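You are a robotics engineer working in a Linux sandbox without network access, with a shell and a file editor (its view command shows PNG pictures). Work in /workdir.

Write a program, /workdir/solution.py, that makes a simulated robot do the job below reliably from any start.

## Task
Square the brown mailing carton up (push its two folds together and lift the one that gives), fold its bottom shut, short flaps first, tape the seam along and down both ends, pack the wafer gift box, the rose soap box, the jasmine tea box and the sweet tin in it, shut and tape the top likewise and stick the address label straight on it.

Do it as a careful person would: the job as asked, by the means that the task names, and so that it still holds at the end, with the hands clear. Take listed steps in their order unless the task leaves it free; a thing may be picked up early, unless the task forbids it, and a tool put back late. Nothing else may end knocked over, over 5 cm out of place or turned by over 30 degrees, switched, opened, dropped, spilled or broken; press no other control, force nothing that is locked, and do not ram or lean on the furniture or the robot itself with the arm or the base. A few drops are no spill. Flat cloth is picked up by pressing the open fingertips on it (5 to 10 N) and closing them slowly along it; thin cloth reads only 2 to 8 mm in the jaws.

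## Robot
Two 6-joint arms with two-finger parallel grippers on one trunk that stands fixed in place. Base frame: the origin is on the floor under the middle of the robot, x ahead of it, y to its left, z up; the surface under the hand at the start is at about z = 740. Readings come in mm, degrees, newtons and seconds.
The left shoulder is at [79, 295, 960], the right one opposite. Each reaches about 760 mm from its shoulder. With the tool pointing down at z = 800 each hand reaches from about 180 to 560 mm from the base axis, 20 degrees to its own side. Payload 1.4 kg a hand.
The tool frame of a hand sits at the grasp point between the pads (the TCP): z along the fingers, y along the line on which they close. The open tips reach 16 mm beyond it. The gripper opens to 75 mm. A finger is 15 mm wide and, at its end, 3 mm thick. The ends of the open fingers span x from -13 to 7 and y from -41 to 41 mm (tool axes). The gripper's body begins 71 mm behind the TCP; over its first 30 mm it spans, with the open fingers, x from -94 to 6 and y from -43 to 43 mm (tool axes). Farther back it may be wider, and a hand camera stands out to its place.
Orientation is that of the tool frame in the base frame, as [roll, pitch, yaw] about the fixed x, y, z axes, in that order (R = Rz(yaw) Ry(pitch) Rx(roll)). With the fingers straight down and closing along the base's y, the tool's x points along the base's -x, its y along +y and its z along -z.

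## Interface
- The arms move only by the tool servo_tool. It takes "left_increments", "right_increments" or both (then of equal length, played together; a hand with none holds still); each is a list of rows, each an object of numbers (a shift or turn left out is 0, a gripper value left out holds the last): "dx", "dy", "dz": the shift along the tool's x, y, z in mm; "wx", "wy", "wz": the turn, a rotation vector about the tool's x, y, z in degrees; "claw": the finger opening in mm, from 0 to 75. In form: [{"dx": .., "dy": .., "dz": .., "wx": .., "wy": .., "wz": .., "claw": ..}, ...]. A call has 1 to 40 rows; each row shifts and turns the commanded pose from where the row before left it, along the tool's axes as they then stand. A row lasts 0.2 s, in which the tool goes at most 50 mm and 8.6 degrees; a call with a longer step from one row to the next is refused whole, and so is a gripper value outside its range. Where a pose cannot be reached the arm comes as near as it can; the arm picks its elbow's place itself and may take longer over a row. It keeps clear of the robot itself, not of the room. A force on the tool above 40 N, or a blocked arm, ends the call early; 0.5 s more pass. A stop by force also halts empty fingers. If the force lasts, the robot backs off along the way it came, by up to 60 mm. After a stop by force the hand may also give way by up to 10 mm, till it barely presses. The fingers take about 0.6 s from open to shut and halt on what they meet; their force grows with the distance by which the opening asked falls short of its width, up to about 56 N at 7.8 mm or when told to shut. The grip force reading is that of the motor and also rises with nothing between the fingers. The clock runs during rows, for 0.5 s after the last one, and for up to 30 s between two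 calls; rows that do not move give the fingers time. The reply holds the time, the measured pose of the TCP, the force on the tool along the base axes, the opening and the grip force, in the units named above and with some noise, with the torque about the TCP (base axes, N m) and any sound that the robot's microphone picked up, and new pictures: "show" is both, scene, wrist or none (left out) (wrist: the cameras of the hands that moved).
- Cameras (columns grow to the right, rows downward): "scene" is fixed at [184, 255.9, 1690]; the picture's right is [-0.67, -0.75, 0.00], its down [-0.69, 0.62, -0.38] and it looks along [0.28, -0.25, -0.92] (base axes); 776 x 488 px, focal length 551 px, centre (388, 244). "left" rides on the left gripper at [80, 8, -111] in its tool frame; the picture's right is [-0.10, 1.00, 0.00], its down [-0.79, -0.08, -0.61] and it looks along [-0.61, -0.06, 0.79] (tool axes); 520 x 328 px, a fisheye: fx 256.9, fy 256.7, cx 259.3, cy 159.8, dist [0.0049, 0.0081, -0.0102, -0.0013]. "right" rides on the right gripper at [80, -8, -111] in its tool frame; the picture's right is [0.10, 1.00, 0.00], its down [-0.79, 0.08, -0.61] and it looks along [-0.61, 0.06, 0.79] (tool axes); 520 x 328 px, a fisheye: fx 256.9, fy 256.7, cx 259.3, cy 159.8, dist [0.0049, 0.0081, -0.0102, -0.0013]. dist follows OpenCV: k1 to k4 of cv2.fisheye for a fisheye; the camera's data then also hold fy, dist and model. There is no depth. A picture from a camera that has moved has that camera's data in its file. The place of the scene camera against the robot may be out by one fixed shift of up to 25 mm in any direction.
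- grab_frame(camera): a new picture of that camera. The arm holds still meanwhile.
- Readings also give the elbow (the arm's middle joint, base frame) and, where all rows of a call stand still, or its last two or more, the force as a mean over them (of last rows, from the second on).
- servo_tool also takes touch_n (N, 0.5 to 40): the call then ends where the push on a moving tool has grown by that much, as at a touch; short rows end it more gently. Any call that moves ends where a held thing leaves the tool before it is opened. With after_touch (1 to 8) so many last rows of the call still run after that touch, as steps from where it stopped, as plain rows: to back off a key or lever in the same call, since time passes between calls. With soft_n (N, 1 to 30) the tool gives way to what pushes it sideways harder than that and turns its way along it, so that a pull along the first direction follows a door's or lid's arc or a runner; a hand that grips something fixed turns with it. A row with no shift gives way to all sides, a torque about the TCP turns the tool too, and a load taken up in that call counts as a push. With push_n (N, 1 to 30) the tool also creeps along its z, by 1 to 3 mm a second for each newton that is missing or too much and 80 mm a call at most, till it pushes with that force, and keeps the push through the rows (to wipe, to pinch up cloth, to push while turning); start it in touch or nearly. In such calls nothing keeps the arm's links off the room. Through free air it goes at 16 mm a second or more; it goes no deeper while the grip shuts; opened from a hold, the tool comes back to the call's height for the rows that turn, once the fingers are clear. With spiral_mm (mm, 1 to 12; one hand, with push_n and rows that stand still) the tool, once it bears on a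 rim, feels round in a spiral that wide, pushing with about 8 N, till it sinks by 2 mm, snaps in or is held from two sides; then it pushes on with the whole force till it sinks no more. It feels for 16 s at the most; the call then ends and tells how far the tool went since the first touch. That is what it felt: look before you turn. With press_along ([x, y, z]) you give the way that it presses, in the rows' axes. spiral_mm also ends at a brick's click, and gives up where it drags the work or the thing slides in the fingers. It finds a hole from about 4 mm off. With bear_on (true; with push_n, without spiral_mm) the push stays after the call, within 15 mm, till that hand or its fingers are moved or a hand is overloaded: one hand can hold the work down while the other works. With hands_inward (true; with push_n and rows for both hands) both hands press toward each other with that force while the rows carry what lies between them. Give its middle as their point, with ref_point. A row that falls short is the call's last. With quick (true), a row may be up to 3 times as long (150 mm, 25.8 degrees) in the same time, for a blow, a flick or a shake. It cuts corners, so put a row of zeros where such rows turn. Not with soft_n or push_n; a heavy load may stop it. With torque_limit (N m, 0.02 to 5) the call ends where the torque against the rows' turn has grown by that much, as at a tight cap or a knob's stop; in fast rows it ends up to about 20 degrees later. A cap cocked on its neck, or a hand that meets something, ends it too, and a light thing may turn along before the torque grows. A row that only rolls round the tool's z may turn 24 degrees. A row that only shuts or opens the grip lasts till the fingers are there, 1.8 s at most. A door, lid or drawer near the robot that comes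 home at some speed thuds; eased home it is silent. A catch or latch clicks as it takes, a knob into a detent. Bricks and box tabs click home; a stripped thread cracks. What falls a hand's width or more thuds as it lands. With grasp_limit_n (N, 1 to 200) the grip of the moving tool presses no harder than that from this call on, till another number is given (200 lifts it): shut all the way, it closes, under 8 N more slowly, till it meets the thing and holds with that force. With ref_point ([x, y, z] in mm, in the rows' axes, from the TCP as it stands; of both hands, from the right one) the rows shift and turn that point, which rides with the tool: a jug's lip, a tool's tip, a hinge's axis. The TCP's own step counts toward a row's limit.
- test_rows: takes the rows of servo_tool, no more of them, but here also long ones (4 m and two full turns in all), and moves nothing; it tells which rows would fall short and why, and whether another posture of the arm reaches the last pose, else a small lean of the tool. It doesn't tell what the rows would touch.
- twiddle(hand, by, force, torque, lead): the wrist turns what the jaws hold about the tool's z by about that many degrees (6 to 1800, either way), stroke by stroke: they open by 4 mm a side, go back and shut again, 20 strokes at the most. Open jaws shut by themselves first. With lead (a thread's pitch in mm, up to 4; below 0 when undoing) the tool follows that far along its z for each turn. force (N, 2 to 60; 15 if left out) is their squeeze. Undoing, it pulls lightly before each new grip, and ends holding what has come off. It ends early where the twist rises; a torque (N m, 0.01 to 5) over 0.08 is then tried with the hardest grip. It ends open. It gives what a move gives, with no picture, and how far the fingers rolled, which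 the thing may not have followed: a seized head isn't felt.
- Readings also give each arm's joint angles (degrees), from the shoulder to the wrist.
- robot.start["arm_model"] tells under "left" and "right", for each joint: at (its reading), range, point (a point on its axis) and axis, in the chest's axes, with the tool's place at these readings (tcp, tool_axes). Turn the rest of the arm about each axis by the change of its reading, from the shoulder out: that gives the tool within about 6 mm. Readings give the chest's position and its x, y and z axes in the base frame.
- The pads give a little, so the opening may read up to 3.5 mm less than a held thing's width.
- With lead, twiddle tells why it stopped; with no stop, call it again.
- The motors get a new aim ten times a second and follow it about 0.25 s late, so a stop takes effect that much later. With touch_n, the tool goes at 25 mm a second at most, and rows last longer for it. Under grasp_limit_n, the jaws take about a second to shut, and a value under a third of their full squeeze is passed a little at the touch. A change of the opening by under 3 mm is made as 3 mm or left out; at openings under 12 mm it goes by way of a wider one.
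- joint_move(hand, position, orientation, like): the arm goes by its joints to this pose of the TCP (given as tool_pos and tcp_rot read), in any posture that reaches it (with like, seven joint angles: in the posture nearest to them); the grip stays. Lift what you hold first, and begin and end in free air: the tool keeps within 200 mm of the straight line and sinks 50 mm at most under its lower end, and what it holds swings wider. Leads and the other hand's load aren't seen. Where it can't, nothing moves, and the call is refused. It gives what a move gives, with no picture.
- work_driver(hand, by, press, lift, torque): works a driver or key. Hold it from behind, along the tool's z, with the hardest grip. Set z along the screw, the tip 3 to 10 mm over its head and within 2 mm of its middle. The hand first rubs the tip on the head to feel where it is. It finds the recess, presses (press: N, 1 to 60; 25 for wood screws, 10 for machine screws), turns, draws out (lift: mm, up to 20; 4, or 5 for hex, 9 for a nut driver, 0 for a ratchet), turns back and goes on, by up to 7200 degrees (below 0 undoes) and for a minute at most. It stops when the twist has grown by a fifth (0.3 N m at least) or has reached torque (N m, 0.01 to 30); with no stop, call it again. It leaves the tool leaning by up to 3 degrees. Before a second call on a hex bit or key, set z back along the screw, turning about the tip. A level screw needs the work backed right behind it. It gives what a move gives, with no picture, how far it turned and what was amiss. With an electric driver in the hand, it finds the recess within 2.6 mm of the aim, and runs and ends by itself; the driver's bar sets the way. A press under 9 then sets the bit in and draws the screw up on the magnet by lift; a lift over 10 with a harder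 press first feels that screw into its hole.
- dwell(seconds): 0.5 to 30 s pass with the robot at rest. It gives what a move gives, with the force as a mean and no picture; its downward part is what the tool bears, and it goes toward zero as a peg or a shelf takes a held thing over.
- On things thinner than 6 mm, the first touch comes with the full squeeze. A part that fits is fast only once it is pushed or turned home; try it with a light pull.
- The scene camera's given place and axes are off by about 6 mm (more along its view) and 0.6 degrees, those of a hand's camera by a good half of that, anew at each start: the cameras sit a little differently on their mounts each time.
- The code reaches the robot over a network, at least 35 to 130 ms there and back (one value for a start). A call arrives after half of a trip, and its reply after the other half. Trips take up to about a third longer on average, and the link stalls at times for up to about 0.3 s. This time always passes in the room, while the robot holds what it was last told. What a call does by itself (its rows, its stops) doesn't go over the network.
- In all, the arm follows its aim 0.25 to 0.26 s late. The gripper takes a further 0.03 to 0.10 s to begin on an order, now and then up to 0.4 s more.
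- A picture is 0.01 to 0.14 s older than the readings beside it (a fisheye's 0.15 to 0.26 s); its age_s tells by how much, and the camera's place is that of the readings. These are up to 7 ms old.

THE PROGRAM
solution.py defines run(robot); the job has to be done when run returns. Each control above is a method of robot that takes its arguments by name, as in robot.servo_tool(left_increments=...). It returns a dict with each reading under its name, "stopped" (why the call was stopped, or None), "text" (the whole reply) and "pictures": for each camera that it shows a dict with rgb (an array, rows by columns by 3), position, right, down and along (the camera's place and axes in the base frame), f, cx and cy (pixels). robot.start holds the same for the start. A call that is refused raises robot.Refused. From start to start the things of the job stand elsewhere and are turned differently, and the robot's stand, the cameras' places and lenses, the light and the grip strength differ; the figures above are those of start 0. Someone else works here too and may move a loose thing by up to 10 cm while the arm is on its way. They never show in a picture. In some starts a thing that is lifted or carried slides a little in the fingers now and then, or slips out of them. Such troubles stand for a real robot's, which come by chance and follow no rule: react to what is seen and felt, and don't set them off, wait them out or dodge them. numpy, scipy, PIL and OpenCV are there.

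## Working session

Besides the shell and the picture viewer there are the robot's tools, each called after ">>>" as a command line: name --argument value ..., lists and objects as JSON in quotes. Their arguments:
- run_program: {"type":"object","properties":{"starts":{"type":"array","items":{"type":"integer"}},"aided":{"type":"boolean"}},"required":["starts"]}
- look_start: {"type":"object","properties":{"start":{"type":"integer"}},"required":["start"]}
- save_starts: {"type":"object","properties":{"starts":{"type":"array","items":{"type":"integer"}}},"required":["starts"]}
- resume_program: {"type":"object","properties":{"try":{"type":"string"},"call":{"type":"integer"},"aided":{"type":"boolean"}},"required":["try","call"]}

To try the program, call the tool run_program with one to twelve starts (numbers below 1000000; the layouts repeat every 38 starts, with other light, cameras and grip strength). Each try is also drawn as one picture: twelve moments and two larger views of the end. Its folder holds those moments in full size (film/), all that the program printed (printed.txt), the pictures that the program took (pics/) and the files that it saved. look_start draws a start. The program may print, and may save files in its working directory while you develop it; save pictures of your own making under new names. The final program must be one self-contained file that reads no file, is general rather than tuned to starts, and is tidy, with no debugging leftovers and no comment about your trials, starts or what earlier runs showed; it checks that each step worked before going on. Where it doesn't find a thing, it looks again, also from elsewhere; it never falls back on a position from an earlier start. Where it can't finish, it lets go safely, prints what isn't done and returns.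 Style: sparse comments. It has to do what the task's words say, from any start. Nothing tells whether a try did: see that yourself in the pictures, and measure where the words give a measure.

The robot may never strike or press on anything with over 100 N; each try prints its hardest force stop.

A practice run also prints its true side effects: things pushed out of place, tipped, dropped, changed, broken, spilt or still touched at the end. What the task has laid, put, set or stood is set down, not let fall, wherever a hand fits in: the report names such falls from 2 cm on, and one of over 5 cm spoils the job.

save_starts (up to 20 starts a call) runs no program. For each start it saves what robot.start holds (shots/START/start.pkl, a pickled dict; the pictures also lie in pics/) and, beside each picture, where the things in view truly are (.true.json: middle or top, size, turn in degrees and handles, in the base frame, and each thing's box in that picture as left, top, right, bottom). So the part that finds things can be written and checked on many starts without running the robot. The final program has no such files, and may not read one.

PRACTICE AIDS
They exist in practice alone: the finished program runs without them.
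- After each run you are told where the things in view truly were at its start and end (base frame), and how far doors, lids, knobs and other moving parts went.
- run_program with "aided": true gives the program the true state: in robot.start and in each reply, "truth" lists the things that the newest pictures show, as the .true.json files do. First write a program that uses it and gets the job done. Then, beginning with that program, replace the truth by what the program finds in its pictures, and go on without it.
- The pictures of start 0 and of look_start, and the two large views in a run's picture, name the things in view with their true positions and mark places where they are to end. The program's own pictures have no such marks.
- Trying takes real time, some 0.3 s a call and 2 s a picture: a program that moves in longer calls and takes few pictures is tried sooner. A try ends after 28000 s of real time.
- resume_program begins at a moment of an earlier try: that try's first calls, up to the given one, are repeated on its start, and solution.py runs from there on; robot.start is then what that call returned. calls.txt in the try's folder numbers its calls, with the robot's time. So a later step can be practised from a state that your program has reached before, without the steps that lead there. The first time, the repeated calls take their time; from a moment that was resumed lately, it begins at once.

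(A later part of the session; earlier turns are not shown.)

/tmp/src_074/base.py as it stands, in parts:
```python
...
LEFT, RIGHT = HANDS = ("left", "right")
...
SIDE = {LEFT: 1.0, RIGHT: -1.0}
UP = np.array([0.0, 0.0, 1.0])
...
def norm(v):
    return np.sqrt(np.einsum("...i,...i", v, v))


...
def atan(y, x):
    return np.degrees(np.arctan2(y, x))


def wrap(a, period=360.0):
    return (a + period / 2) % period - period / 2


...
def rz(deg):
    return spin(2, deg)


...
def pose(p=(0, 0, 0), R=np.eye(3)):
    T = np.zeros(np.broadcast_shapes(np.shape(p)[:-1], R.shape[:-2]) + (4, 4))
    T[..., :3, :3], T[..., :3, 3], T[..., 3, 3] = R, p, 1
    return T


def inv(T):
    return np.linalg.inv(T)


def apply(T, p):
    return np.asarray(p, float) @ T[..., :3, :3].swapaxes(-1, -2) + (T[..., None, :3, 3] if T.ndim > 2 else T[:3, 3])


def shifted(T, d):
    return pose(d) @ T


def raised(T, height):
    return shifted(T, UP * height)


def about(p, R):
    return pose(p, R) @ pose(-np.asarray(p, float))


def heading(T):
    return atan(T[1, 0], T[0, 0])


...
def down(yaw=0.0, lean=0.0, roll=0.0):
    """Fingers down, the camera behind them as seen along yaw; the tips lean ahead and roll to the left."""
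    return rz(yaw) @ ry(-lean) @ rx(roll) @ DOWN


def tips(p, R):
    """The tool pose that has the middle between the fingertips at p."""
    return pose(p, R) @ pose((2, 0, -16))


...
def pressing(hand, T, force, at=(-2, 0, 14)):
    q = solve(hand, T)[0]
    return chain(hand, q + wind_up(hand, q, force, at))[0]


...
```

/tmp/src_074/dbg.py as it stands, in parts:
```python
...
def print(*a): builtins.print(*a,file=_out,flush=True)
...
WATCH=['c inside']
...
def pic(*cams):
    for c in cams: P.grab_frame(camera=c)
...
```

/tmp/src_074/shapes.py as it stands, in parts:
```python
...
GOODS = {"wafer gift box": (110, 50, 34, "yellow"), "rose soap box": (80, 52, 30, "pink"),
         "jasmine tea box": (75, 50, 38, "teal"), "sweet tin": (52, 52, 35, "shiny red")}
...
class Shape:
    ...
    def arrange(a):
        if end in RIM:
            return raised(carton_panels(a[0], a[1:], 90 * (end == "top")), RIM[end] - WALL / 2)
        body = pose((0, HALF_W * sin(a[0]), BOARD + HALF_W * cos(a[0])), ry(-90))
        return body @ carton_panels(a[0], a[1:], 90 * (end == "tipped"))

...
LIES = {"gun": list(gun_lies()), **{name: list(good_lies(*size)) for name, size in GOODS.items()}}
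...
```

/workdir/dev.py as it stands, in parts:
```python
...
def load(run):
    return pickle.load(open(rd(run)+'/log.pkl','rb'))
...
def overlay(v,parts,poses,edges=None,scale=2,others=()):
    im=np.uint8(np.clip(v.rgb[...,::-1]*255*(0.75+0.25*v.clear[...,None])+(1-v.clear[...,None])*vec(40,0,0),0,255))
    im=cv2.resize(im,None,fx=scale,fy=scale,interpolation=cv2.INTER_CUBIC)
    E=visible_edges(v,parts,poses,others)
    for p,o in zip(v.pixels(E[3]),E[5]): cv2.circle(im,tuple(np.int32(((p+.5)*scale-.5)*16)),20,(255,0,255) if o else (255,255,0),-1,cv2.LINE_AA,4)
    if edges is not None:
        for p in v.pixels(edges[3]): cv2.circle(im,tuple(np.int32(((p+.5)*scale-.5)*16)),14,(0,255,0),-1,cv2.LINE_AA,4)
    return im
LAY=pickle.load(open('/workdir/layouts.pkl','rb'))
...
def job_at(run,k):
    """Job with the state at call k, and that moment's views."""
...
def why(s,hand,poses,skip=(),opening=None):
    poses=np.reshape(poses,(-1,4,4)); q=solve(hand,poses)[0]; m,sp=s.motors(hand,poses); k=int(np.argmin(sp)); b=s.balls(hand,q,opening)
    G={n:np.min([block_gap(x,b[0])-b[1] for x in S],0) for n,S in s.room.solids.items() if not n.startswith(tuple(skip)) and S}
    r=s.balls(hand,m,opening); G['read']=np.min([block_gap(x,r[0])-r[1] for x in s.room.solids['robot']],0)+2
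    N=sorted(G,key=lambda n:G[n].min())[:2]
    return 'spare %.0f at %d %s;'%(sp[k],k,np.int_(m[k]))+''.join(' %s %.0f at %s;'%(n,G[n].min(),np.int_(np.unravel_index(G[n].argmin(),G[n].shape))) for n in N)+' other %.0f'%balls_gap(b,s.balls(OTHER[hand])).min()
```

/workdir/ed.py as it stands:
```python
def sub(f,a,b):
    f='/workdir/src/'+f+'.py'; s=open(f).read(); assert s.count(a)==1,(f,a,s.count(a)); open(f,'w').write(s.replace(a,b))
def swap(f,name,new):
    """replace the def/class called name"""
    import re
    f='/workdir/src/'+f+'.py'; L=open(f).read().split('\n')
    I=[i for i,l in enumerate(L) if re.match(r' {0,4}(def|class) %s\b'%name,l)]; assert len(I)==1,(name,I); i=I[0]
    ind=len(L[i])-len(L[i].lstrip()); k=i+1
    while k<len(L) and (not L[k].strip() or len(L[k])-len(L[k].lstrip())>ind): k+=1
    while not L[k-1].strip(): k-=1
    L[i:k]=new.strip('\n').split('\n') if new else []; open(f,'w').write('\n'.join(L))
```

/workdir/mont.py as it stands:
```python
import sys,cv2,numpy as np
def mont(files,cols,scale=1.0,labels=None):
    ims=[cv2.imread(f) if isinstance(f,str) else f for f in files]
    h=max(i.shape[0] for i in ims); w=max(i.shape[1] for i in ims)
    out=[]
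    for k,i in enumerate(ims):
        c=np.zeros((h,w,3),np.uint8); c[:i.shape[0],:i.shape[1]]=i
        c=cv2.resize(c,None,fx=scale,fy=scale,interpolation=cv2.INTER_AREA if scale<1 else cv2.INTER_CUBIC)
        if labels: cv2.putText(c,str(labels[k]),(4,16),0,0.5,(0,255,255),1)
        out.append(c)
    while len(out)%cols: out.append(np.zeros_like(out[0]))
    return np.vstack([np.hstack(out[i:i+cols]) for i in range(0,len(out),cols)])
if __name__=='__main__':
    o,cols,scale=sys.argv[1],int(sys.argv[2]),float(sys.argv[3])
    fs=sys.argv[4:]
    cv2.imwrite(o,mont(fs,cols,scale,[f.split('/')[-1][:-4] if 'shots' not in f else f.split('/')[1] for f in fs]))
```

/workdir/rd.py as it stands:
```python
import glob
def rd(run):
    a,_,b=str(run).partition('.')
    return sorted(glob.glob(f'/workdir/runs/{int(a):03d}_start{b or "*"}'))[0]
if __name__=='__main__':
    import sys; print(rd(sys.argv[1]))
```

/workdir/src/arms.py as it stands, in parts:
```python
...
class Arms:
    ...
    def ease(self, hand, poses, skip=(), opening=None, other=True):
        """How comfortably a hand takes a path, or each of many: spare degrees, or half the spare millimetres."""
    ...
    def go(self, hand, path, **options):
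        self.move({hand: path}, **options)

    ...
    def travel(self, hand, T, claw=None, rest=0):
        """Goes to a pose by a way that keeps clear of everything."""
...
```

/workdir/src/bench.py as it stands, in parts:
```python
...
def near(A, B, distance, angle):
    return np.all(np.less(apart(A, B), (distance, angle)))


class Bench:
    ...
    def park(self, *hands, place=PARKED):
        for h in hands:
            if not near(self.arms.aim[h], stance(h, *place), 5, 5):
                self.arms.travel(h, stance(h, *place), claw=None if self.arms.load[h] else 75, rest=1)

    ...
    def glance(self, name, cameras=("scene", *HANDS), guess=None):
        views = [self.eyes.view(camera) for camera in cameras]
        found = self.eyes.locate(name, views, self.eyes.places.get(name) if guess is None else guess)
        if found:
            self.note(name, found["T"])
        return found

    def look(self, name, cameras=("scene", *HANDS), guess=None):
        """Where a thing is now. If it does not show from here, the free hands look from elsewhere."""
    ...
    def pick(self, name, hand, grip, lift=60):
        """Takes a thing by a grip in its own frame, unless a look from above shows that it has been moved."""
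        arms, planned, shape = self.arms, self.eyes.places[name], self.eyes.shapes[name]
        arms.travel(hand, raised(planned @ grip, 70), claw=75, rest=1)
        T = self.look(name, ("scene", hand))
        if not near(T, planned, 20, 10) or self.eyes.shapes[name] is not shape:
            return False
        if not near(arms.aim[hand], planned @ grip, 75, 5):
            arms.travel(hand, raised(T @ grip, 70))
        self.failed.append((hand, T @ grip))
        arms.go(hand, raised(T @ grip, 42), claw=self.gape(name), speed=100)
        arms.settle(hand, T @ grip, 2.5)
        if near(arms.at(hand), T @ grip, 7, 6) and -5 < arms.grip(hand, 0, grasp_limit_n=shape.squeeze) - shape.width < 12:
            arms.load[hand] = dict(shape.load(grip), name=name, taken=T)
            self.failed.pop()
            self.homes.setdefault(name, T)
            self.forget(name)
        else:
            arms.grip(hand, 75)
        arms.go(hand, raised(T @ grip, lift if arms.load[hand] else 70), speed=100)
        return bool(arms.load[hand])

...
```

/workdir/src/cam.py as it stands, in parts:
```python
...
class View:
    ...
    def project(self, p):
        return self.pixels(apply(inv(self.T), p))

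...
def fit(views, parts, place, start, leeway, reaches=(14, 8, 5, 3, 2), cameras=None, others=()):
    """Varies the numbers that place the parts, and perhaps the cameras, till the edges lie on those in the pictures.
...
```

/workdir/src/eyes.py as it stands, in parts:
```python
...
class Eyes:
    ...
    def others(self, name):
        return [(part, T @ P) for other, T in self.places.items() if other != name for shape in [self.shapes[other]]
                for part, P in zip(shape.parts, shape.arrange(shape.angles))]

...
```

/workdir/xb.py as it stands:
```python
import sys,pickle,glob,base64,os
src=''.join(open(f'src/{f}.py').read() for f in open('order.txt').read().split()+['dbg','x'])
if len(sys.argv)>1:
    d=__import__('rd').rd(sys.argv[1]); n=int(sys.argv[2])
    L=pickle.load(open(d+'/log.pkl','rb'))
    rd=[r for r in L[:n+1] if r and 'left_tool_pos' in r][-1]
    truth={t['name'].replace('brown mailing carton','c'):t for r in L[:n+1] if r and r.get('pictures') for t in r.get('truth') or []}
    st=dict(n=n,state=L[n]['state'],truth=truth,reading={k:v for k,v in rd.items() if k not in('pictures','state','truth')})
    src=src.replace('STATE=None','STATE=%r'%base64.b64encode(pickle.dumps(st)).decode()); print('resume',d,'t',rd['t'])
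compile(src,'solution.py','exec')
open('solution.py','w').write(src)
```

```bash
cd /workdir && export OMP_NUM_THREADS=1 && cat > /tmp/e.py <<'E'
from dev import *
j,V=job_at('74.21',356)
n='jasmine tea box'; sh=j.eyes.shapes[n]; T=j.eyes.places[n]; print(T[:3,3],heading(T))
ims=[overlay(V[c],sh.parts,T@sh.arrange(sh.angles)) for c in ('scene','right')]
p=np.int_(V['scene'].project(T[:3,3])*2)
a=cv2.resize(ims[0][max(p[1]-160,0):p[1]+168,p[0]-160:p[0]+168],(656,656))
cv2.imwrite('v/a.png',np.hstack([a,ims[1]]))
E
python3 - < /tmp/e.py; sed -n 850,900p runs/074_start21/out.txt | grep -v -E "^    T|TEXT" | cut -c1-200
```

```text
[710.6 -37.3 740. ] -22.96810405167554
#420 pick/grip r t 708.8 [737 -29 828] e [11 10 74] F [1.6 0.9 4.5] op 74.6
#421 bring/pick r t 710.4 [728 -35 858] e [-13  -4  17] F [-2.4 -1.4  0.4] op 74.8
   jasmine tea box [(31, 0.62, 35, 0), (25, 0.57, 33, 0), (25, 0.51, 40, 0)] [709 -40] -28 []
   shift jasmine tea box right drag cost 3.5 [709 -40] -28 -> [625   0] -43 z [ 0.7  0.3 -0.6]
#425 pick/travel r t 714.5 [692 -38 860] e [-5  1 19] F [-2.6 -1.   0.5] op 74.8
   jasmine tea box [(27, 0.54, 42, 0), (24, 0.44, 44, 0), (20, 0.28, 44, 0)] [718 -22] -7 []
   jasmine tea box [(31, 0.6, 44, 0), (27, 0.54, 42, 0), (25, 0.5, 42, 0)] [737 -25] -7 []
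   shift jasmine tea box right drag cost 5.3 [737 -25] -7 -> [695 -70] -7 z [ 0.5  0.6 -0.6]
#429 pick/travel r t 720.1 [703 -32 857] e [-8  0 17] F [-4.8 -0.9  0.7] op 74.8
   jasmine tea box [(33, 0.49, 23, 0), (25, 0.39, 29, 0), (18, 0.28, 35, 0)] [745 -14] -16 []
#432 bring/pick r t 721.6 [710 -19 832] e [-8 -1 20] F [0.3 0.4 1.1] op 74.8
#433 pick/settle r t 723.0 [723 -14 827] e [ 5  4 56] F [ 0.9 -0.4  2.9] op 74.8
#434 pick/settle r t 724.0 [719 -16 824] e [ 9  7 62] F [2.1 1.2 3.8] op 74.6
#435 pick/settle r t 725.0 [712 -17 822] e [10  8 68] F [2.1 1.8 3.2] op 74.8
#436 pick/grip r t 725.8 [712 -17 822] e [10  8 67] F [1.8 1.1 3.6] op 74.8
#437 bring/pick r t 727.4 [711 -20 859] e [-7 -2 18] F [-2.5 -0.4  0.8] op 74.8
   jasmine tea box [(30, 0.54, 28, 0), (27, 0.56, 34, 0), (27, 0.52, 32, 0)] [743 -20] -20 []
   shift jasmine tea box right drag cost 6.4 [743 -20] -20 -> [660 -35] -50 z [ 0.7  0.3 -0.6]
#441 pick/travel r t 732.0 [707 -13 854] e [-8  4 12] F [-5.  -3.2  1.2] op 74.8
   jasmine tea box [(24, 0.41, 45, 0), (18, 0.26, 38, 0), (14, 0.23, 43, 0)] [770 -32] -24 []
#444 park/travel r t 737.2 [ 293 -435  980] e [ -7 -15   0] F [ 2.8 -2.4  0.6] op 74.8
```

View /workdir/v/a.png

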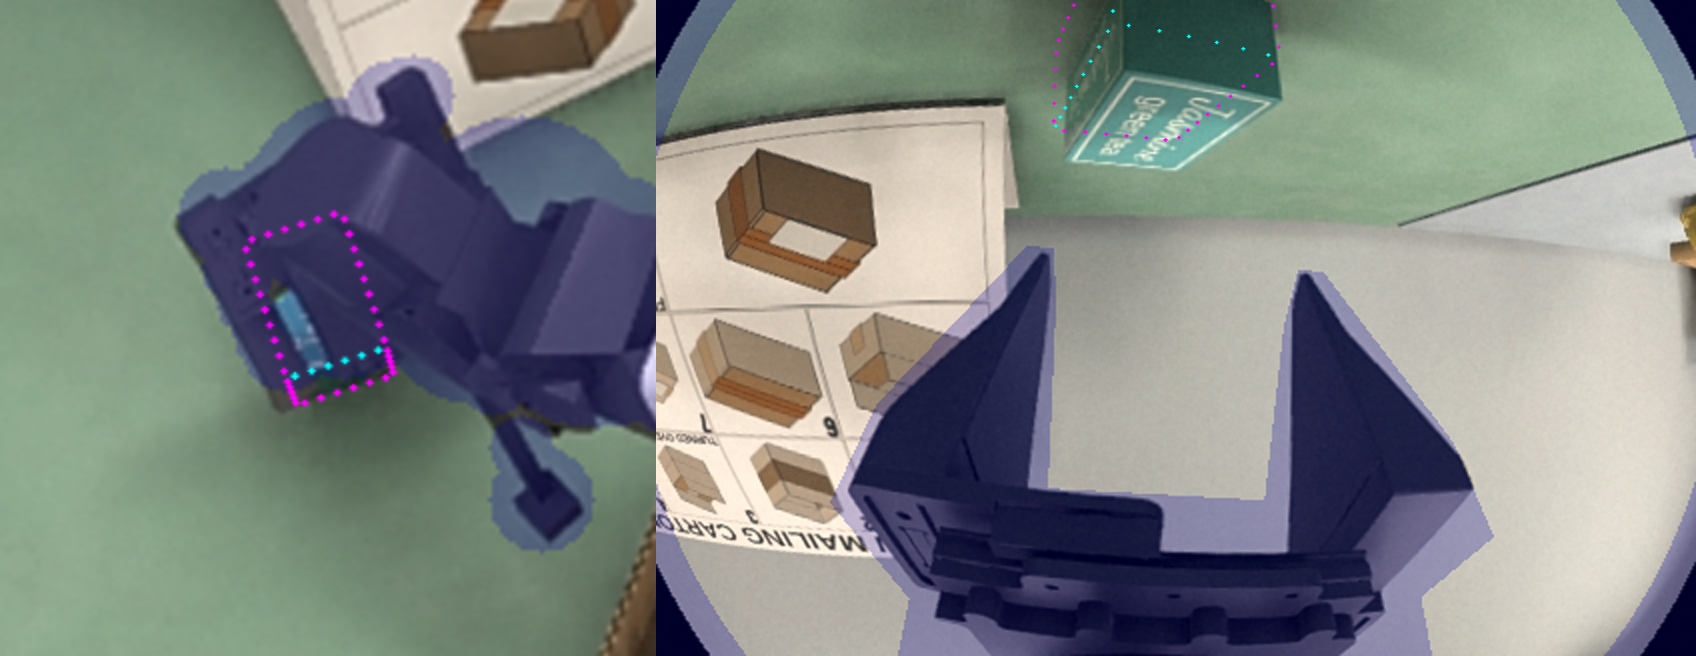

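```bash
cd /workdir && export OMP_NUM_THREADS=1 && cat > /tmp/cl.py <<'E'
from dev import *
import re,dev
def ref(e,name,shape,views,guess,zl,reaches=(14,8,5,3,2)):
    def frame(x): return guess @ pose((x[0], x[1], x[3]), rz(x[2]))
    x,c,s=fit(views, shape.parts, lambda x: frame(x) @ shape.arrange(x[4:]), (0,0,0,0), (30,30,np.ptp(shape.yaws)/8,zl), reaches,others=e.others(name))
    return '%s %d %.2f'%(np.int_(np.round(x)),c,s)
for d in sorted(glob.glob('runs/071_*')+glob.glob('runs/074_*'))[PART::2]:
    run=d[5:8]+'.'+d[14:]; L=pickle.load(open(d+'/log.pkl','rb')); out=open(d+'/out.txt').read().split('\n')
    dev.load=lambda r:L; n=0
    for i,l in enumerate(out):
        m=re.match(r'#(\d+) pick/travel (.)',l)
        if not m: continue
        k=int(m.group(1)); h=LEFT if m.group(2)=='l' else RIGHT
        name=next((nm for x in out[i+1:i+9] for nm in LIES if x.startswith('   '+nm+' [')),None)
        if not name or 'left_tool_pos' in L[k+1]: continue
        try: j,V=job_at(run,k)
        except Exception as e: continue
        if h not in V: continue
        e=j.eyes; views=[V['scene'],V[h]]; sh=e.shapes[name]; T=e.places[name]
        a=ref(e,name,sh,views,T,.01)
        if float(a.split()[-1])<.8 and n<3:
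            n+=name!='gun'
            if name!='gun' or float(a.split()[-1])<.62: print(run,k,h[0],name[:5],np.int_(T[:2,3]),a,'|',ref(e,name,sh,views,T,10),'|',ref(e,name,sh,views,T,10,(24,14,8,5,3,2)),flush=True)
E
(echo PART=0; cat /tmp/cl.py) | python3 - > /tmp/c0.txt 2>&1 & (echo PART=1; cat /tmp/cl.py) | python3 - > /tmp/c1.txt 2>&1; wait; cat /tmp/c0.txt /tmp/c1.txt
```

```text
071.12 259 l wafer [692 210] [-3 -2 -1  0] 29 0.59 | [-6 -1 -2  2] 48 1.00 | [-6 -1 -2  2] 48 1.00
071.12 378 l jasmi [678  -1] [3 3 0 0] 24 0.51 | [ 6  5 -2 -2] 27 0.57 | [ 9  7 -1 -2] 21 0.49
071.12 391 r jasmi [685   0] [ 1  0 -3  0] 26 0.63 | [-2 -3 -1  3] 24 0.59 | [-2 -3 -2  3] 26 0.62
071.2 24 r rose  [541 -22] [-5 -2  0  0] 53 0.69 | [-1 -2  0  4] 83 0.97 | [-1 -2  0  4] 83 0.97
071.2 337 l jasmi [600  92] [-1  2  0  0] 31 0.67 | [-1  3 -1 -6] 43 0.93 | [-1  3 -1 -6] 42 0.91
071.2 374 r jasmi [ 274 -172] [-1  0  0  0] 50 0.71 | [ 1  0  0 -5] 54 0.77 | [ 1  0  0 -5] 54 0.77
071.22 271 l wafer [540 357] [-21   1   1   0] 13 0.21 | [-20   0   3   4] 13 0.21 | [-20   0   3   4] 13 0.21
071.22 296 r wafer [339 143] [-5  2  0  0] 48 0.76 | [-5  2  0  0] 49 0.78 | [-5  2  0  0] 49 0.78
071.22 412 r jasmi [342 143] [-5  1  0  0] 30 0.56 | [-4  1  0 -5] 39 0.71 | [-4  1  0 -5] 38 0.69
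071.25 225 r wafer [599  21] [ 0 -1  1  0] 20 0.51 | [-1 -1  0  5] 45 1.00 | [-1 -1  0  5] 45 1.00
071.25 287 r rose  [ 587 -208] [-1  1 -1  0] 57 0.66 | [-2  1 -1  3] 62 0.74 | [-2  1 -1  3] 62 0.74
071.25 359 r jasmi [684 -60] [ 0 -1  1  0] 63 0.79 | [0 1 3 5] 80 0.92 | [0 1 3 5] 80 0.92
074.0 6 r rose  [602 -74] [0 4 0 0] 51 0.67 | [-1  4  0  1] 57 0.75 | [-1  4  0  1] 57 0.75
074.0 309 r rose  [ 625 -350] [1 4 0 0] 41 0.55 | [1 4 0 0] 38 0.54 | [1 4 0 0] 38 0.54
074.0 385 r jasmi [338 144] [-5  1 -1  0] 30 0.70 | [-4  1  0 -4] 34 0.79 | [-4  1  0 -4] 34 0.79
074.18 375 l jasmi [711  75] [ 0 -1  0  0] 57 0.72 | [ 0 -1  0  0] 55 0.70 | [ 0 -1  0  0] 55 0.70
074.18 454 r sweet [ 622 -278] [-3  3  0  0] 20 0.71 | [-2  3  0  3] 20 0.71 | [-2  3  0  3] 20 0.71
074.20 300 r wafer [552 -67] [0 0 0 0] 59 0.75 | [1 0 0 3] 76 0.90 | [1 0 0 3] 75 0.89
074.5 239 r wafer [414 139] [-4  3  0  0] 42 0.68 | [-4  3  0  2] 47 0.77 | [-4  3  0  2] 48 0.80
074.5 265 r rose  [659 -84] [7 2 0 0] 46 0.78 | [5 2 0 2] 52 0.88 | [5 2 0 2] 52 0.88
074.5 299 r rose  [ 483 -242] [-1  1  1  0] 34 0.52 | [-2  1  0 -4] 55 0.81 | [-2  1  0 -4] 56 0.82
071.16 24 r rose  [606 -61] [3 2 1 0] 49 0.75 | [2 1 1 2] 63 0.97 | [2 1 1 2] 64 0.98
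071.16 263 r wafer [ 306 -239] [2 4 1 0] 67 0.71 | [ 3  4  1 -1] 63 0.67 | [ 3  4  1 -1] 63 0.67
071.16 281 r rose  [ 301 -374] [ 4 -5  0  0] 49 0.70 | [ 5 -5  0 -2] 58 0.78 | [ 5 -5  0 -2] 58 0.78
071.20 6 r gun [ 210 -502] [ 2 -5  1  0] 92 0.52 | [ 1 -5  1  1] 97 0.55 | [ 1 -6  1  1] 95 0.54
071.24 232 l wafer [622 358] [11  4 -2  0] 30 0.48 | [ 9  5 -1  5] 50 0.76 | [ 9  5 -1  5] 51 0.77
071.24 244 l wafer [644 347] [-18  -3   0   0] 35 0.69 | [-21  -3  -1   2] 42 0.78 | [-21  -3  -1   2] 42 0.78
071.24 334 r jasmi [348 149] [-4  1  0  0] 28 0.76 | [-4  1  0 -4] 32 0.86 | [-4  1  0 -5] 32 0.86
071.3 6 l wafer [485  92] [0 2 0 0] 83 0.72 | [-1  2  1  2] 97 0.83 | [-1  2  1  2] 98 0.84
071.3 23 r jasmi [478 -54] [2 0 1 0] 69 0.74 | [2 0 1 0] 71 0.76 | [2 0 1 0] 72 0.77
071.3 135 r gun [  82 -505] [-2  2 -5  0] 29 0.24 | [ 3 -9 -1 -6] 44 0.36 | [ 4 -8 -1 -6] 42 0.35
071.3 165 r gun [  72 -531] [-4  0  0  0] 64 0.61 | [-4  0  0 -1] 64 0.62 | [-4  0  0 -1] 65 0.63
071.3 206 r gun [  82 -505] [-1  3 -5  0] 29 0.24 | [ 2 -8  0 -5] 40 0.33 | [ 3 -9  0 -6] 43 0.35
071.3 234 r gun [  81 -505] [-2 -2  1  0] 35 0.30 | [ 3 -7 -1 -5] 41 0.34 | [ 4 -5 -2 -5] 44 0.37
071.3 266 r gun [  81 -505] [-2 -1 -1  0] 27 0.23 | [ 2 -7 -1 -5] 37 0.31 | [ 4 -8 -1 -6] 44 0.36
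071.3 284 r gun [  81 -505] [-4 -6  2  0] 34 0.30 | [ 4 -8 -1 -6] 41 0.35 | [ 4 -8 -1 -6] 38 0.32
071.34 24 l rose  [614 -25] [2 0 1 0] 39 0.75 | [0 0 1 3] 44 1.00 | [0 0 1 3] 44 1.00
071.34 183 r gun [ 582 -342] [ 6 -4  0  0] 88 0.50 | [ 8 -5  0  2] 90 0.52 | [ 8 -5  0  2] 91 0.53
071.34 255 r wafer [340 141] [ 0 -3  0  0] 48 0.75 | [ 0 -3  0  3] 53 0.83 | [ 0 -3  0  3] 53 0.83
071.34 301 r rose  [ 342 -239] [6 6 0 0] 40 0.68 | [6 6 0 2] 39 0.66 | [6 6 0 2] 39 0.66
071.7 99 r gun [ 449 -556] [ 5 -5  0  0] 108 0.52 | [ 4 -5  0  2] 122 0.58 | [ 4 -5  0  2] 120 0.57
074.17 419 r sweet [ 686 -208] [ 0 10  0  0] 21 0.58 | [-3  7  0  3] 21 0.62 | [-3  7  0  3] 21 0.62
074.17 423 r sweet [ 688 -199] [-7 -2  0  0] 17 0.71 | [-13  -2   0   4] 26 0.87 | [-13  -2   0   3] 26 0.84
074.19 270 l wafer [562 244] [4 1 0 0] 45 0.59 | [1 2 0 3] 73 0.99 | [1 2 0 3] 73 1.00
074.19 274 l wafer [562 248] [4 0 0 0] 46 0.70 | [ 2 -1  0  3] 67 0.91 | [ 2 -1  0  3] 67 0.91
074.19 278 l wafer [560 245] [ 4 -1  0  0] 48 0.64 | [1 0 0 3] 72 0.97 | [1 0 0 3] 72 0.97
074.21 129 r gun [ 413 -485] [ 1 -3 -1  0] 98 0.52 | [ -1  -4  -1 -13] 157 0.76 | [ -1  -4  -1 -13] 157 0.76
074.21 185 r gun [ 407 -480] [ 0 -5  1  0] 107 0.58 | [ -2  -6   0 -12] 153 0.77 | [ -2  -6   0 -12] 154 0.77
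074.21 259 r wafer [ 344 -277] [2 5 0 0] 60 0.63 | [2 5 0 2] 65 0.69 | [2 5 0 1] 58 0.62
074.21 297 r rose  [ 308 -242] [4 6 0 0] 44 0.60 | [4 6 0 1] 47 0.64 | [4 6 0 1] 47 0.64
074.21 356 r jasmi [710 -37] [-3 -5 -8  0] 10 0.31 | [0 0 1 2] 12 0.39 | [28 20 -1 -1] 26 0.65
074.3 23 r jasmi [477 -54] [ 2 -1  1  0] 65 0.69 | [ 2 -1  1  1] 65 0.70 | [ 2 -1  1  1] 65 0.69
074.3 39 r sweet [ 540 -128] [ 6 -3  0  0] 34 0.57 | [ 3 -5  0  5] 30 0.51 | [ 3 -5  0  5] 31 0.53
074.3 134 r gun [  74 -504] [0 0 0 0] 33 0.35 | [ 0 -7  0 -4] 45 0.48 | [ -1 -25   1 -10] 68 0.64
074.3 153 r gun [  72 -504] [-3 -1 -3  0] 33 0.25 | [ 2 -6 -1 -4] 45 0.35 | [  8 -21  -6  -1] 68 0.45
074.3 157 r gun [  69 -530] [-1  1  0  0] 59 0.55 | [ -7   3   1 -11] 64 0.66 | [ -7   3   1 -11] 65 0.68
074.3 321 r gun [ 276 -317] [-5 -1 -1  0] 75 0.51 | [ -4   2   2 -13] 102 0.67 | [ -4   2   2 -13] 93 0.62
074.3 395 r wafer [483  69] [1 3 1 0] 88 0.79 | [ 1  3  1 -2] 103 0.92 | [ 1  3  1 -2] 102 0.91
074.6 237 l wafer [631 235] [ 2  2 -1  0] 13 0.18 | [-3  1  0  3] 14 0.19 | [ 2 27 -2  1] 49 0.65
074.6 279 r wafer [378 140] [-5  2  0  0] 50 0.77 | [-5  2  0  0] 49 0.78 | [-5  2  0  0] 50 0.79
074.6 304 r wafer [373 131] [-5  5 -1  0] 49 0.79 | [-5  5 -1  0] 49 0.79 | [-5  5 -1  0] 48 0.77
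```

```bash
cd /workdir && export OMP_NUM_THREADS=1 && cat > /tmp/e.py <<'E'
from ed import *
sub('bench','''        T = self.look(name, ("scene", hand))
        if not near(T, planned, 20, 10) or self.eyes.shapes[name] is not shape:
''','''        if not (self.glance(name, ("scene", hand)) and near(self.eyes.places[name], planned, 20, 10)):
            self.park(hand)
            self.look(name)
        T = self.eyes.places[name]
        if not near(T, planned, 20, 10) or self.eyes.shapes[name] is not shape:
''')
from dev import *
for n,T in LAY[7].items():
    if n!='table': print(n,np.int_(T[:2,3]),int(heading(T)))
R=[]
for s,l in enumerate(LAY):
    for n in GOODS:
        p=l[n][:2,3]; d=[norm(p-(60,y)) for y in (300,-300)]; k=int(np.argmin(d))
        R.append((int(min(d)),s,n[:5],int(wrap(heading(l[n])-atan(p[1]-(300,-300)[k],p[0]-60),180))))
print(sorted(R)[::-1][:24])
E
python3 - < /tmp/e.py; ls shots/7/pics
```

```text
wafer gift box [737 199] -147
rose soap box [740  75] 64
jasmine tea box [661   4] -11
sweet tin [ 584 -119] -170
flat carton [394 -46] -8
gun [ 395 -455] -5
feeder [398 178] -29
leaflet [ 753 -323] -9
[(716, 7, 'rose ', 82), (708, 33, 'jasmi', 14), (698, 33, 'wafer', -60), (695, 21, 'jasmi', -44), (695, 1, 'wafer', -53), (693, 17, 'sweet', 51), (688, 5, 'sweet', 50), (685, 18, 'jasmi', -72), (684, 7, 'wafer', 41), (683, 12, 'jasmi', -12), (682, 15, 'rose ', -76), (681, 15, 'jasmi', -14), (670, 21, 'wafer', -28), (669, 7, 'jasmi', 15), (668, 25, 'jasmi', 34), (668, 14, 'sweet', 34), (667, 12, 'rose ', 3), (660, 20, 'rose ', -3), (655, 28, 'jasmi', -60), (655, 17, 'rose ', -50), (651, 35, 'jasmi', -35), (649, 12, 'wafer', 34), (647, 18, 'rose ', 30), (646, 11, 'rose ', 85)]
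000_left.json
000_left.png
000_left.true.json
000_right.json
000_right.png
000_right.true.json
000_scene.json
000_scene.png
000_scene.true.json
```

View /workdir/shots/7/pics/000_scene.png

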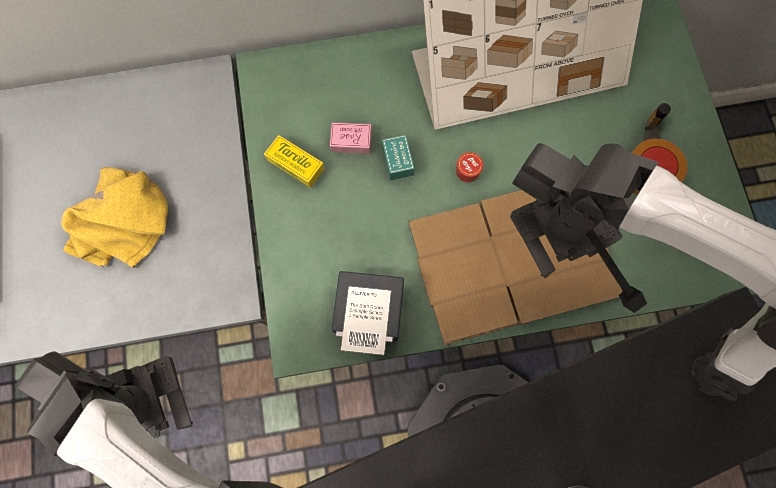

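```bash
cd /workdir && export OMP_NUM_THREADS=1 && cat > /tmp/e.py <<'E'
from dev import *
out=open(rd('71.7')+'/out.txt').read()
print([l[:110] for l in out.split('\n') if l.startswith('===')][-12:])
import re
k=int(re.search(r'TROUBLE in pack: no room[^\n]*call (\d+)',out).group(1))
j,V=job_at('71.7',k); name='rose soap box'; T=j.eyes.places[name]; half=40; hand=LEFT
print(k,T[:2,3],heading(T))
for end,radius,angle,lean,skew,deep in product((0,),(90,130),(50,),(42,50,56),(0,15,30),(8,14)):
    E=T@pose(R=rz(end)); side=np.sign(apply(inv(E),(60,300*SIDE[hand],0))[1])
    places=E@about((0,side*radius,0),rz(side*np.linspace(0,angle,6)))
    tools=places@tips((-half-4,-side*deep,10),down(-(90+skew)*side,lean))
    start=shifted(tools[0],-22*E[:3,0]); P=np.array([raised(start,60),start,*tools,raised(tools[-1],60)])
    print(radius,lean,skew,deep,np.int_(places[-1][:2,3]),why(j.arms,hand,P,(name,),0))
E
python3 - < /tmp/e.py
```

```text
['=== TROUBLE in pack: no room or reach to move the rose soap box [bring/plan_shift] at call 335 (no readings)', "=== 8 pack ['rose soap box'] round at call 339", '=== TROUBLE in pack: no room or reach to move the rose soap box [bring/plan_shift] at call 342 (no readings)', "=== 8 pack ['rose soap box'] round at call 346", '=== TROUBLE in pack: no room or reach to move the rose soap box [bring/plan_shift] at call 349 (no readings)', "=== 8 pack ['rose soap box'] round at call 353", '=== TROUBLE in pack: no room or reach to move the rose soap box [bring/plan_shift] at call 356 (no readings)', "=== 8 pack ['rose soap box'] round at call 360", '=== TROUBLE in pack: no room or reach to move the rose soap box [bring/plan_shift] at call 363 (no readings)', "=== 8 pack ['rose soap box'] round at call 367", '=== TROUBLE in pack: no room or reach to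 move the rose soap box [bring/plan_shift] at call 370 (no readings)', '=== end at call 370 (no readings)']
328 [745.3  70.6] 63.246538707464055
90 42 0 8 [747 146] spare -72 at 8 [-19  78  23  46  63 -35]; jasmine tea box -1 at [ 1 12]; table 6 at [7 0]; other 450
90 42 0 14 [747 146] spare -75 at 8 [-19  78  23  46  63 -35]; jasmine tea box -2 at [ 1 12]; table 6 at [7 0]; other 450
90 42 15 8 [747 146] spare -58 at 8 [-17  78  23  40  73 -21]; jasmine tea box -0 at [ 1 11]; table 7 at [7 0]; other 460
90 42 15 14 [747 146] spare -61 at 8 [-17  78  23  40  73 -20]; jasmine tea box -1 at [ 1 11]; table 7 at [7 0]; other 460
90 42 30 8 [747 146] spare -57 at 2 [-17  83  23  39 115  30]; jasmine tea box 1 at [ 1 11]; table 7 at [2 0]; other 463
90 42 30 14 [747 146] spare -61 at 2 [-17  83  23  39 115  30]; jasmine tea box 0 at [ 1 11]; table 7 at [2 0]; other 462
90 50 0 8 [747 146] spare -55 at 8 [-20  79  23  37  58 -33]; jasmine tea box -6 at [ 1 12]; robot 6 at [ 1 35]; other 451
90 50 0 14 [747 146] spare -57 at 8 [-20  79  23  37  58 -32]; jasmine tea box -7 at [ 1 12]; robot 6 at [ 1 35]; other 451
90 50 15 8 [747 146] spare -38 at 8 [-18  80  23  31  69 -19]; jasmine tea box -5 at [ 1 11]; robot 7 at [ 1 35]; other 464
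90 50 15 14 [747 146] spare -41 at 8 [-18  80  23  30  70 -19]; jasmine tea box -5 at [ 1 11]; robot 7 at [ 1 35]; other 464
90 50 30 8 [747 146] spare -40 at 2 [-15  85  23  29 120  27]; jasmine tea box -3 at [ 1 11]; robot 8 at [ 6 35]; other 473
90 50 30 14 [747 146] spare -45 at 2 [-16  85  23  29 120  27]; jasmine tea box -4 at [ 1 11]; robot 8 at [ 6 35]; other 473
90 56 0 8 [747 146] spare -43 at 8 [-21  81  23  30  54 -30]; jasmine tea box -9 at [ 1 13]; table -6 at [ 1 26]; other 452
90 56 0 14 [747 146] spare -45 at 8 [-21  81  23  30  54 -30]; jasmine tea box -9 at [ 1 13]; table -5 at [ 1 26]; other 451
90 56 15 8 [747 146] spare -25 at 7 [-19  88  23  17  67 -17]; jasmine tea box -5 at [ 1 12]; table -5 at [ 1 26]; other 467
90 56 15 14 [747 146] spare -28 at 7 [-18  88  23  16  67 -17]; jasmine tea box -6 at [ 1 12]; table -5 at [ 1 26]; other 466
90 56 30 8 [747 146] spare -29 at 2 [-15  87  23  21 123  25]; table -5 at [ 7 26]; jasmine tea box -5 at [ 1 11]; other 479
90 56 30 14 [747 146] spare -33 at 2 [-15  87  23  21 123  25]; jasmine tea box -6 at [ 1 11]; table -5 at [ 7 26]; other 479
130 42 0 8 [748 180] spare -64 at 8 [-16  78  23  45  64 -33]; jasmine tea box -1 at [ 1 12]; table 7 at [7 0]; other 450
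130 42 0 14 [748 180] spare -68 at 8 [-16  78  23  45  65 -32]; jasmine tea box -2 at [ 1 12]; table 7 at [7 0]; other 450
130 42 15 8 [748 180] spare -52 at 8 [-14  78  23  40  74 -18]; jasmine tea box -0 at [ 1 11]; table 8 at [7 0]; other 460
130 42 15 14 [748 180] spare -55 at 8 [-14  78  23  39  75 -18]; jasmine tea box -1 at [ 1 11]; table 7 at [7 0]; other 460
130 42 30 8 [748 180] spare -57 at 2 [-17  83  23  39 115  30]; jasmine tea box 1 at [ 1 11]; table 7 at [2 0]; other 463
130 42 30 14 [748 180] spare -61 at 2 [-17  83  23  39 115  30]; jasmine tea box 0 at [ 1 11]; table 7 at [2 0]; other 462
130 50 0 8 [748 180] spare -46 at 8 [-17  79  23  36  59 -30]; jasmine tea box -6 at [ 1 12]; robot 6 at [ 1 35]; other 451
130 50 0 14 [748 180] spare -49 at 8 [-17  79  23  36  60 -30]; jasmine tea box -7 at [ 1 12]; robot 6 at [ 1 35]; other 451
130 50 15 8 [748 180] spare -31 at 8 [-15  80  23  30  72 -17]; jasmine tea box -5 at [ 1 11]; robot 7 at [ 1 35]; other 464
130 50 15 14 [748 180] spare -35 at 8 [-15  80  23  30  72 -16]; jasmine tea box -5 at [ 1 11]; robot 7 at [ 1 35]; other 464
130 50 30 8 [748 180] spare -40 at 2 [-15  85  23  29 120  27]; jasmine tea box -3 at [ 1 11]; robot 8 at [ 1 35]; other 473
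130 50 30 14 [748 180] spare -45 at 2 [-16  85  23  29 120  27]; jasmine tea box -4 at [ 1 11]; robot 8 at [ 1 35]; other 473
130 56 0 8 [748 180] spare -34 at 8 [-18  81  23  28  56 -28]; jasmine tea box -9 at [ 1 13]; table -6 at [ 1 26]; other 452
130 56 0 14 [748 180] spare -37 at 8 [-18  81  23  28  56 -27]; jasmine tea box -9 at [ 1 13]; table -5 at [ 1 26]; other 451
130 56 15 8 [748 180] spare -18 at 7 [-16  88  23  16  69 -15]; jasmine tea box -5 at [ 1 12]; table -5 at [ 1 26]; other 467
130 56 15 14 [748 180] spare -21 at 7 [-15  88  23  16  70 -15]; jasmine tea box -6 at [ 1 12]; table -5 at [ 1 26]; other 466
130 56 30 8 [748 180] spare -29 at 2 [-15  87  23  21 123  25]; table -5 at [ 7 26]; jasmine tea box -5 at [ 1 11]; other 479
130 56 30 14 [748 180] spare -33 at 2 [-15  87  23  21 123  25]; jasmine tea box -6 at [ 1 11]; table -5 at [ 7 26]; other 479
```

```bash
cd /workdir && export OMP_NUM_THREADS=1 && cat > /tmp/e.py <<'E'
from dev import *
j,V=job_at('71.7',328); name='rose soap box'; T=j.eyes.places[name]; half=40; hand=LEFT
for end,radius,angle in ((0,130,50),(0,200,45),(180,1000,8),(180,250,25)):
  for deep in (4,14):
    R=[]
    for lean,skew,twist in product((50,56,62,68,74),(-15,0,10,20,30),(0,-35,35,-60,60,-80,80)):
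        E=T@pose(R=rz(end)); side=np.sign(apply(inv(E),(60,300*SIDE[hand],0))[1])
        places=E@about((0,side*radius,0),rz(side*np.linspace(0,angle,6)))
        tools=places@tips((-half-6,-side*deep,12),down(-(90+skew)*side,lean)@rz(twist))
        start=shifted(tools[0],-18*E[:3,0]); P=np.array([raised(start,45),start,*tools,raised(tools[-2],45)])
        sk=(name,'jas') if end else (name,)
        R.append((j.arms.ease(hand,P,sk,0),lean,skew,twist,np.int_(places[-1][:2,3]),why(j.arms,hand,P,sk,0)))
    for r in sorted(R,key=lambda r:-r[0])[:2]: print(end,radius,deep,*r)
E
python3 - < /tmp/e.py
```

```text
0 130 4 -0.24936174757533536 62 10 -80 [748 180] spare 1 at 2 [-14  92  27   1 110 -70]; jasmine tea box -0 at [ 6 26]; read 5 at [ 2 35]; other 474
0 130 4 -1.617947162929795 62 0 -80 [748 180] spare 2 at 7 [ -18   89   31    5   54 -104]; jasmine tea box -3 at [ 1 13]; read 7 at [ 7 35]; other 452
0 130 14 -2.8319496537278894 62 0 -80 [748 180] spare -3 at 7 [ -17   93   23    9   54 -103]; jasmine tea box -6 at [ 1 13]; read 3 at [ 7 35]; other 451
0 130 14 -3.3281168469352593 68 30 60 [748 180] spare 3 at 2 [-15  90  33  -4 127  76]; jasmine tea box -7 at [ 1 14]; read 6 at [ 7 35]; other 476
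0 200 4 0.31928242052630695 68 10 -80 [756 223] spare 6 at 2 [-13  90  37 -12 111 -72]; jasmine tea box 1 at [ 1 12]; table 5 at [ 4 10]; other 478
0 200 4 0.29392879592575216 62 10 -80 [756 223] spare 1 at 2 [-14  92  27   1 110 -70]; jasmine tea box 1 at [ 1 12]; read 5 at [ 2 35]; other 474
0 200 14 -1.1101381716972127 68 10 -80 [756 223] spare -1 at 2 [-13  96  23  -5 111 -72]; jasmine tea box -1 at [ 1 13]; read 1 at [ 2 35]; other 479
0 200 14 -1.5383375734813285 68 10 -60 [756 223] spare -1 at 2 [-14  95  23  -4 110 -52]; table -3 at [ 2 26]; jasmine tea box -2 at [ 1 13]; other 482
180 1000 4 3.804145272013784 62 20 -80 [673 -49] spare 6 at 1 [-11  87  38  -6  86 -83]; table 8 at [2 0]; read 10 at [ 1 35]; other 419
180 1000 4 3.8041452720136704 62 0 80 [673 -49] spare 7 at 1 [-13  86  39  -6 101  84]; table 8 at [ 1 11]; carton 8 at [ 7 31]; other 429
180 1000 14 3.287230380015565 68 0 60 [673 -49] spare 3 at 1 [-13  90  33 -10 102  63]; read 7 at [ 1 35]; robot 7 at [ 1 35]; other 431
180 1000 14 2.455761007042156 68 0 80 [673 -49] spare 6 at 1 [-13  90  37 -14 101  83]; table 5 at [ 4 21]; read 7 at [ 1 35]; other 429
180 250 4 3.804145272013784 62 20 -80 [676 -13] spare 6 at 1 [-11  87  38  -6  86 -83]; table 8 at [2 0]; read 10 at [ 1 35]; other 470
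180 250 4 3.804145272013727 62 10 80 [676 -13] spare 5 at 1 [-16  88  35  -5  90  78]; table 8 at [ 1 11]; read 8 at [ 1 35]; other 453
180 250 14 3.287230380015565 68 0 60 [676 -13] spare 3 at 1 [-13  90  33 -10 102  63]; read 7 at [ 1 35]; robot 7 at [ 1 35]; other 468
180 250 14 2.455761007042156 68 20 -80 [676 -13] spare 5 at 1 [-11  91  35 -13  85 -83]; table 5 at [ 6 10]; read 7 at [ 1 35]; other 473
```

```bash
cd /workdir; ls -d runs/07* runs/069* | tr '\n' ' '; grep -l -i "drag" /tmp/x*.py 2>/dev/null; for r in runs/070* runs/072*; do echo $r; sed -n '/^def main/,$p' $r/solution.py 2>/dev/null | head -30; done
```

```text
runs/069_start2 runs/069_start3 runs/069_start34 runs/069_start37 runs/069_start8 runs/070_start20 runs/071_start12 runs/071_start16 runs/071_start2 runs/071_start20 runs/071_start22 runs/071_start24 runs/071_start25 runs/071_start3 runs/071_start33 runs/071_start34 runs/071_start37 runs/071_start7 runs/072_start33 runs/073_start33 runs/074_start0 runs/074_start17 runs/074_start18 runs/074_start19 runs/074_start20 runs/074_start21 runs/074_start24 runs/074_start3 runs/074_start5 runs/074_start6 runs/070_start20
def main(j):
    import re
    a=j.arms
    a.move({h:stance(h,*PARKED) for h in HANDS},claw=56,rest=2)
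    for h in HANDS:
      for x,z,yaw,lean in [(-40,775,-90,0),(30,775,-90,0),(100,775,-90,0),(150,775,-90,0),(30,775,-30,0),(100,775,-30,0),(30,775,-180,-20),(100,775,-180,-20),(30,775,-30,35),(120,775,-30,35),(30,830,-90,0),(30,775,-90,35)]:
        T=np.array([a.sent[h],stance(h,250,570,940,yaw/2*-1,lean,0),stance(h,x,590,900,-yaw,lean,0)]+[stance(h,x,y,z,-yaw,lean,0) for y in range(590,400,-5)])
        st=inv(T[:-1])@T[1:]; v=np.hstack([st[:,:3,3],rotvec(st[:,:3,:3])]).tolist()
        r=P.r.test_rows(**{h+'_increments':[dict(zip(("dx","dy","dz","wx","wy","wz"),u)) for u in v]})
        m=re.search(r'\(row (\d+): ([^;]*)',r['text'])
        if not m: print(h,x,z,yaw,lean,'free',r['text'][:50]); continue
        k=int(m.group(1)); q,sp=solve(h,T[k]); b=a.balls(h,q); g=np.min([block_gap(s,b[0])-b[1] for s in j.room.solids['robot']],0)
        print('probe',h,x,z,yaw,lean,'row',k,'y',int(T[k,1,3]),'spare',int(sp),'gap',int(g.min()),'ball',g.argmin(),np.int_(b[0][g.argmin()]),m.group(2)[:40])
runs/072_start33
def main(j): WATCH.extend(GOODS); steps(j,99)
```

```bash
cd /workdir && export OMP_NUM_THREADS=1 && grep -E "^#(32[0-9]) " runs/071_start7/out.txt | cut -c1-100; cat > src/x.py <<'E'
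def main(j):
    name='rose soap box'; WATCH[:]=[name]; a=j.arms; h=LEFT
    for lean,twist,w,force in ((62,-80,22,3),(70,-85,24,4),(52,-85,26,5)):
        j.park(h); T=j.look(name); E=T@pose(R=rz(-90))
        def P_(x,z): return E@tips((x-26,0,30+z),down(0,lean)@rz(twist))@pose((0,w/2*np.sign(twist),0))
        if (P_(0,0)@pose((0,-w/2*np.sign(twist),0)))[2,3]<P_(0,0)[2,3]: print('wrong finger'); return
        print('ease',a.ease(h,[P_(-15,50),P_(-15,9),P_(12,9),P_(12,0),P_(-45,0)],(name,),w))
        a.travel(h,P_(-15,50),claw=w); a.go(h,[P_(-15,9),P_(12,9)],speed=50,rest=1); pic('scene',h)
        a.go(h,pressing(h,P_(12,0),-force*UP),speed=40,rest=1); pic('scene',h)
        a.go(h,pressing(h,P_(-45,0),-force*UP),speed=30,rest=1); pic('scene',h)
        a.go(h,P_(-50,50))
E
python3 - <<'E'
from dev import *
print((down(0,62)@rz(-80))[:,1])
E
```

```text
#321 inside/travel r t 577.0 [409 -60 980] e [0 2 0] F [-1.6 -0.1 -0.9] op 75.0
#323 inside/travel r t 583.0 [428 -96 972] e [-2  2 -3] F [-1.7 -2.3  0. ] op 75.0
#325 park/travel r t 587.3 [ 302 -421  977] e [ 2 -1 -3] F [ 1.4 -0.4  0.7] op 75.0
#329 steps/let_go r t 591.4 [ 302 -421  976] e [ 1  0 -2] F [ 1.5 -1.4  1.2] op 75.0
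[-0.5  0.2 -0.9]
```

```bash
cd /workdir && export OMP_NUM_THREADS=1 && sed -i 's|@pose((0,w/2\*np.sign(twist),0))$|@pose((0,w/2,0))|; /wrong finger/d' src/x.py && cat src/x.py | sed -n 5p && python3 xb.py 71.7 325
```

```text
        def P_(x,z): return E@tips((x-26,0,30+z),down(0,lean)@rz(twist))@pose((0,w/2,0))
resume /workdir/runs/071_start7 t 587.3
```

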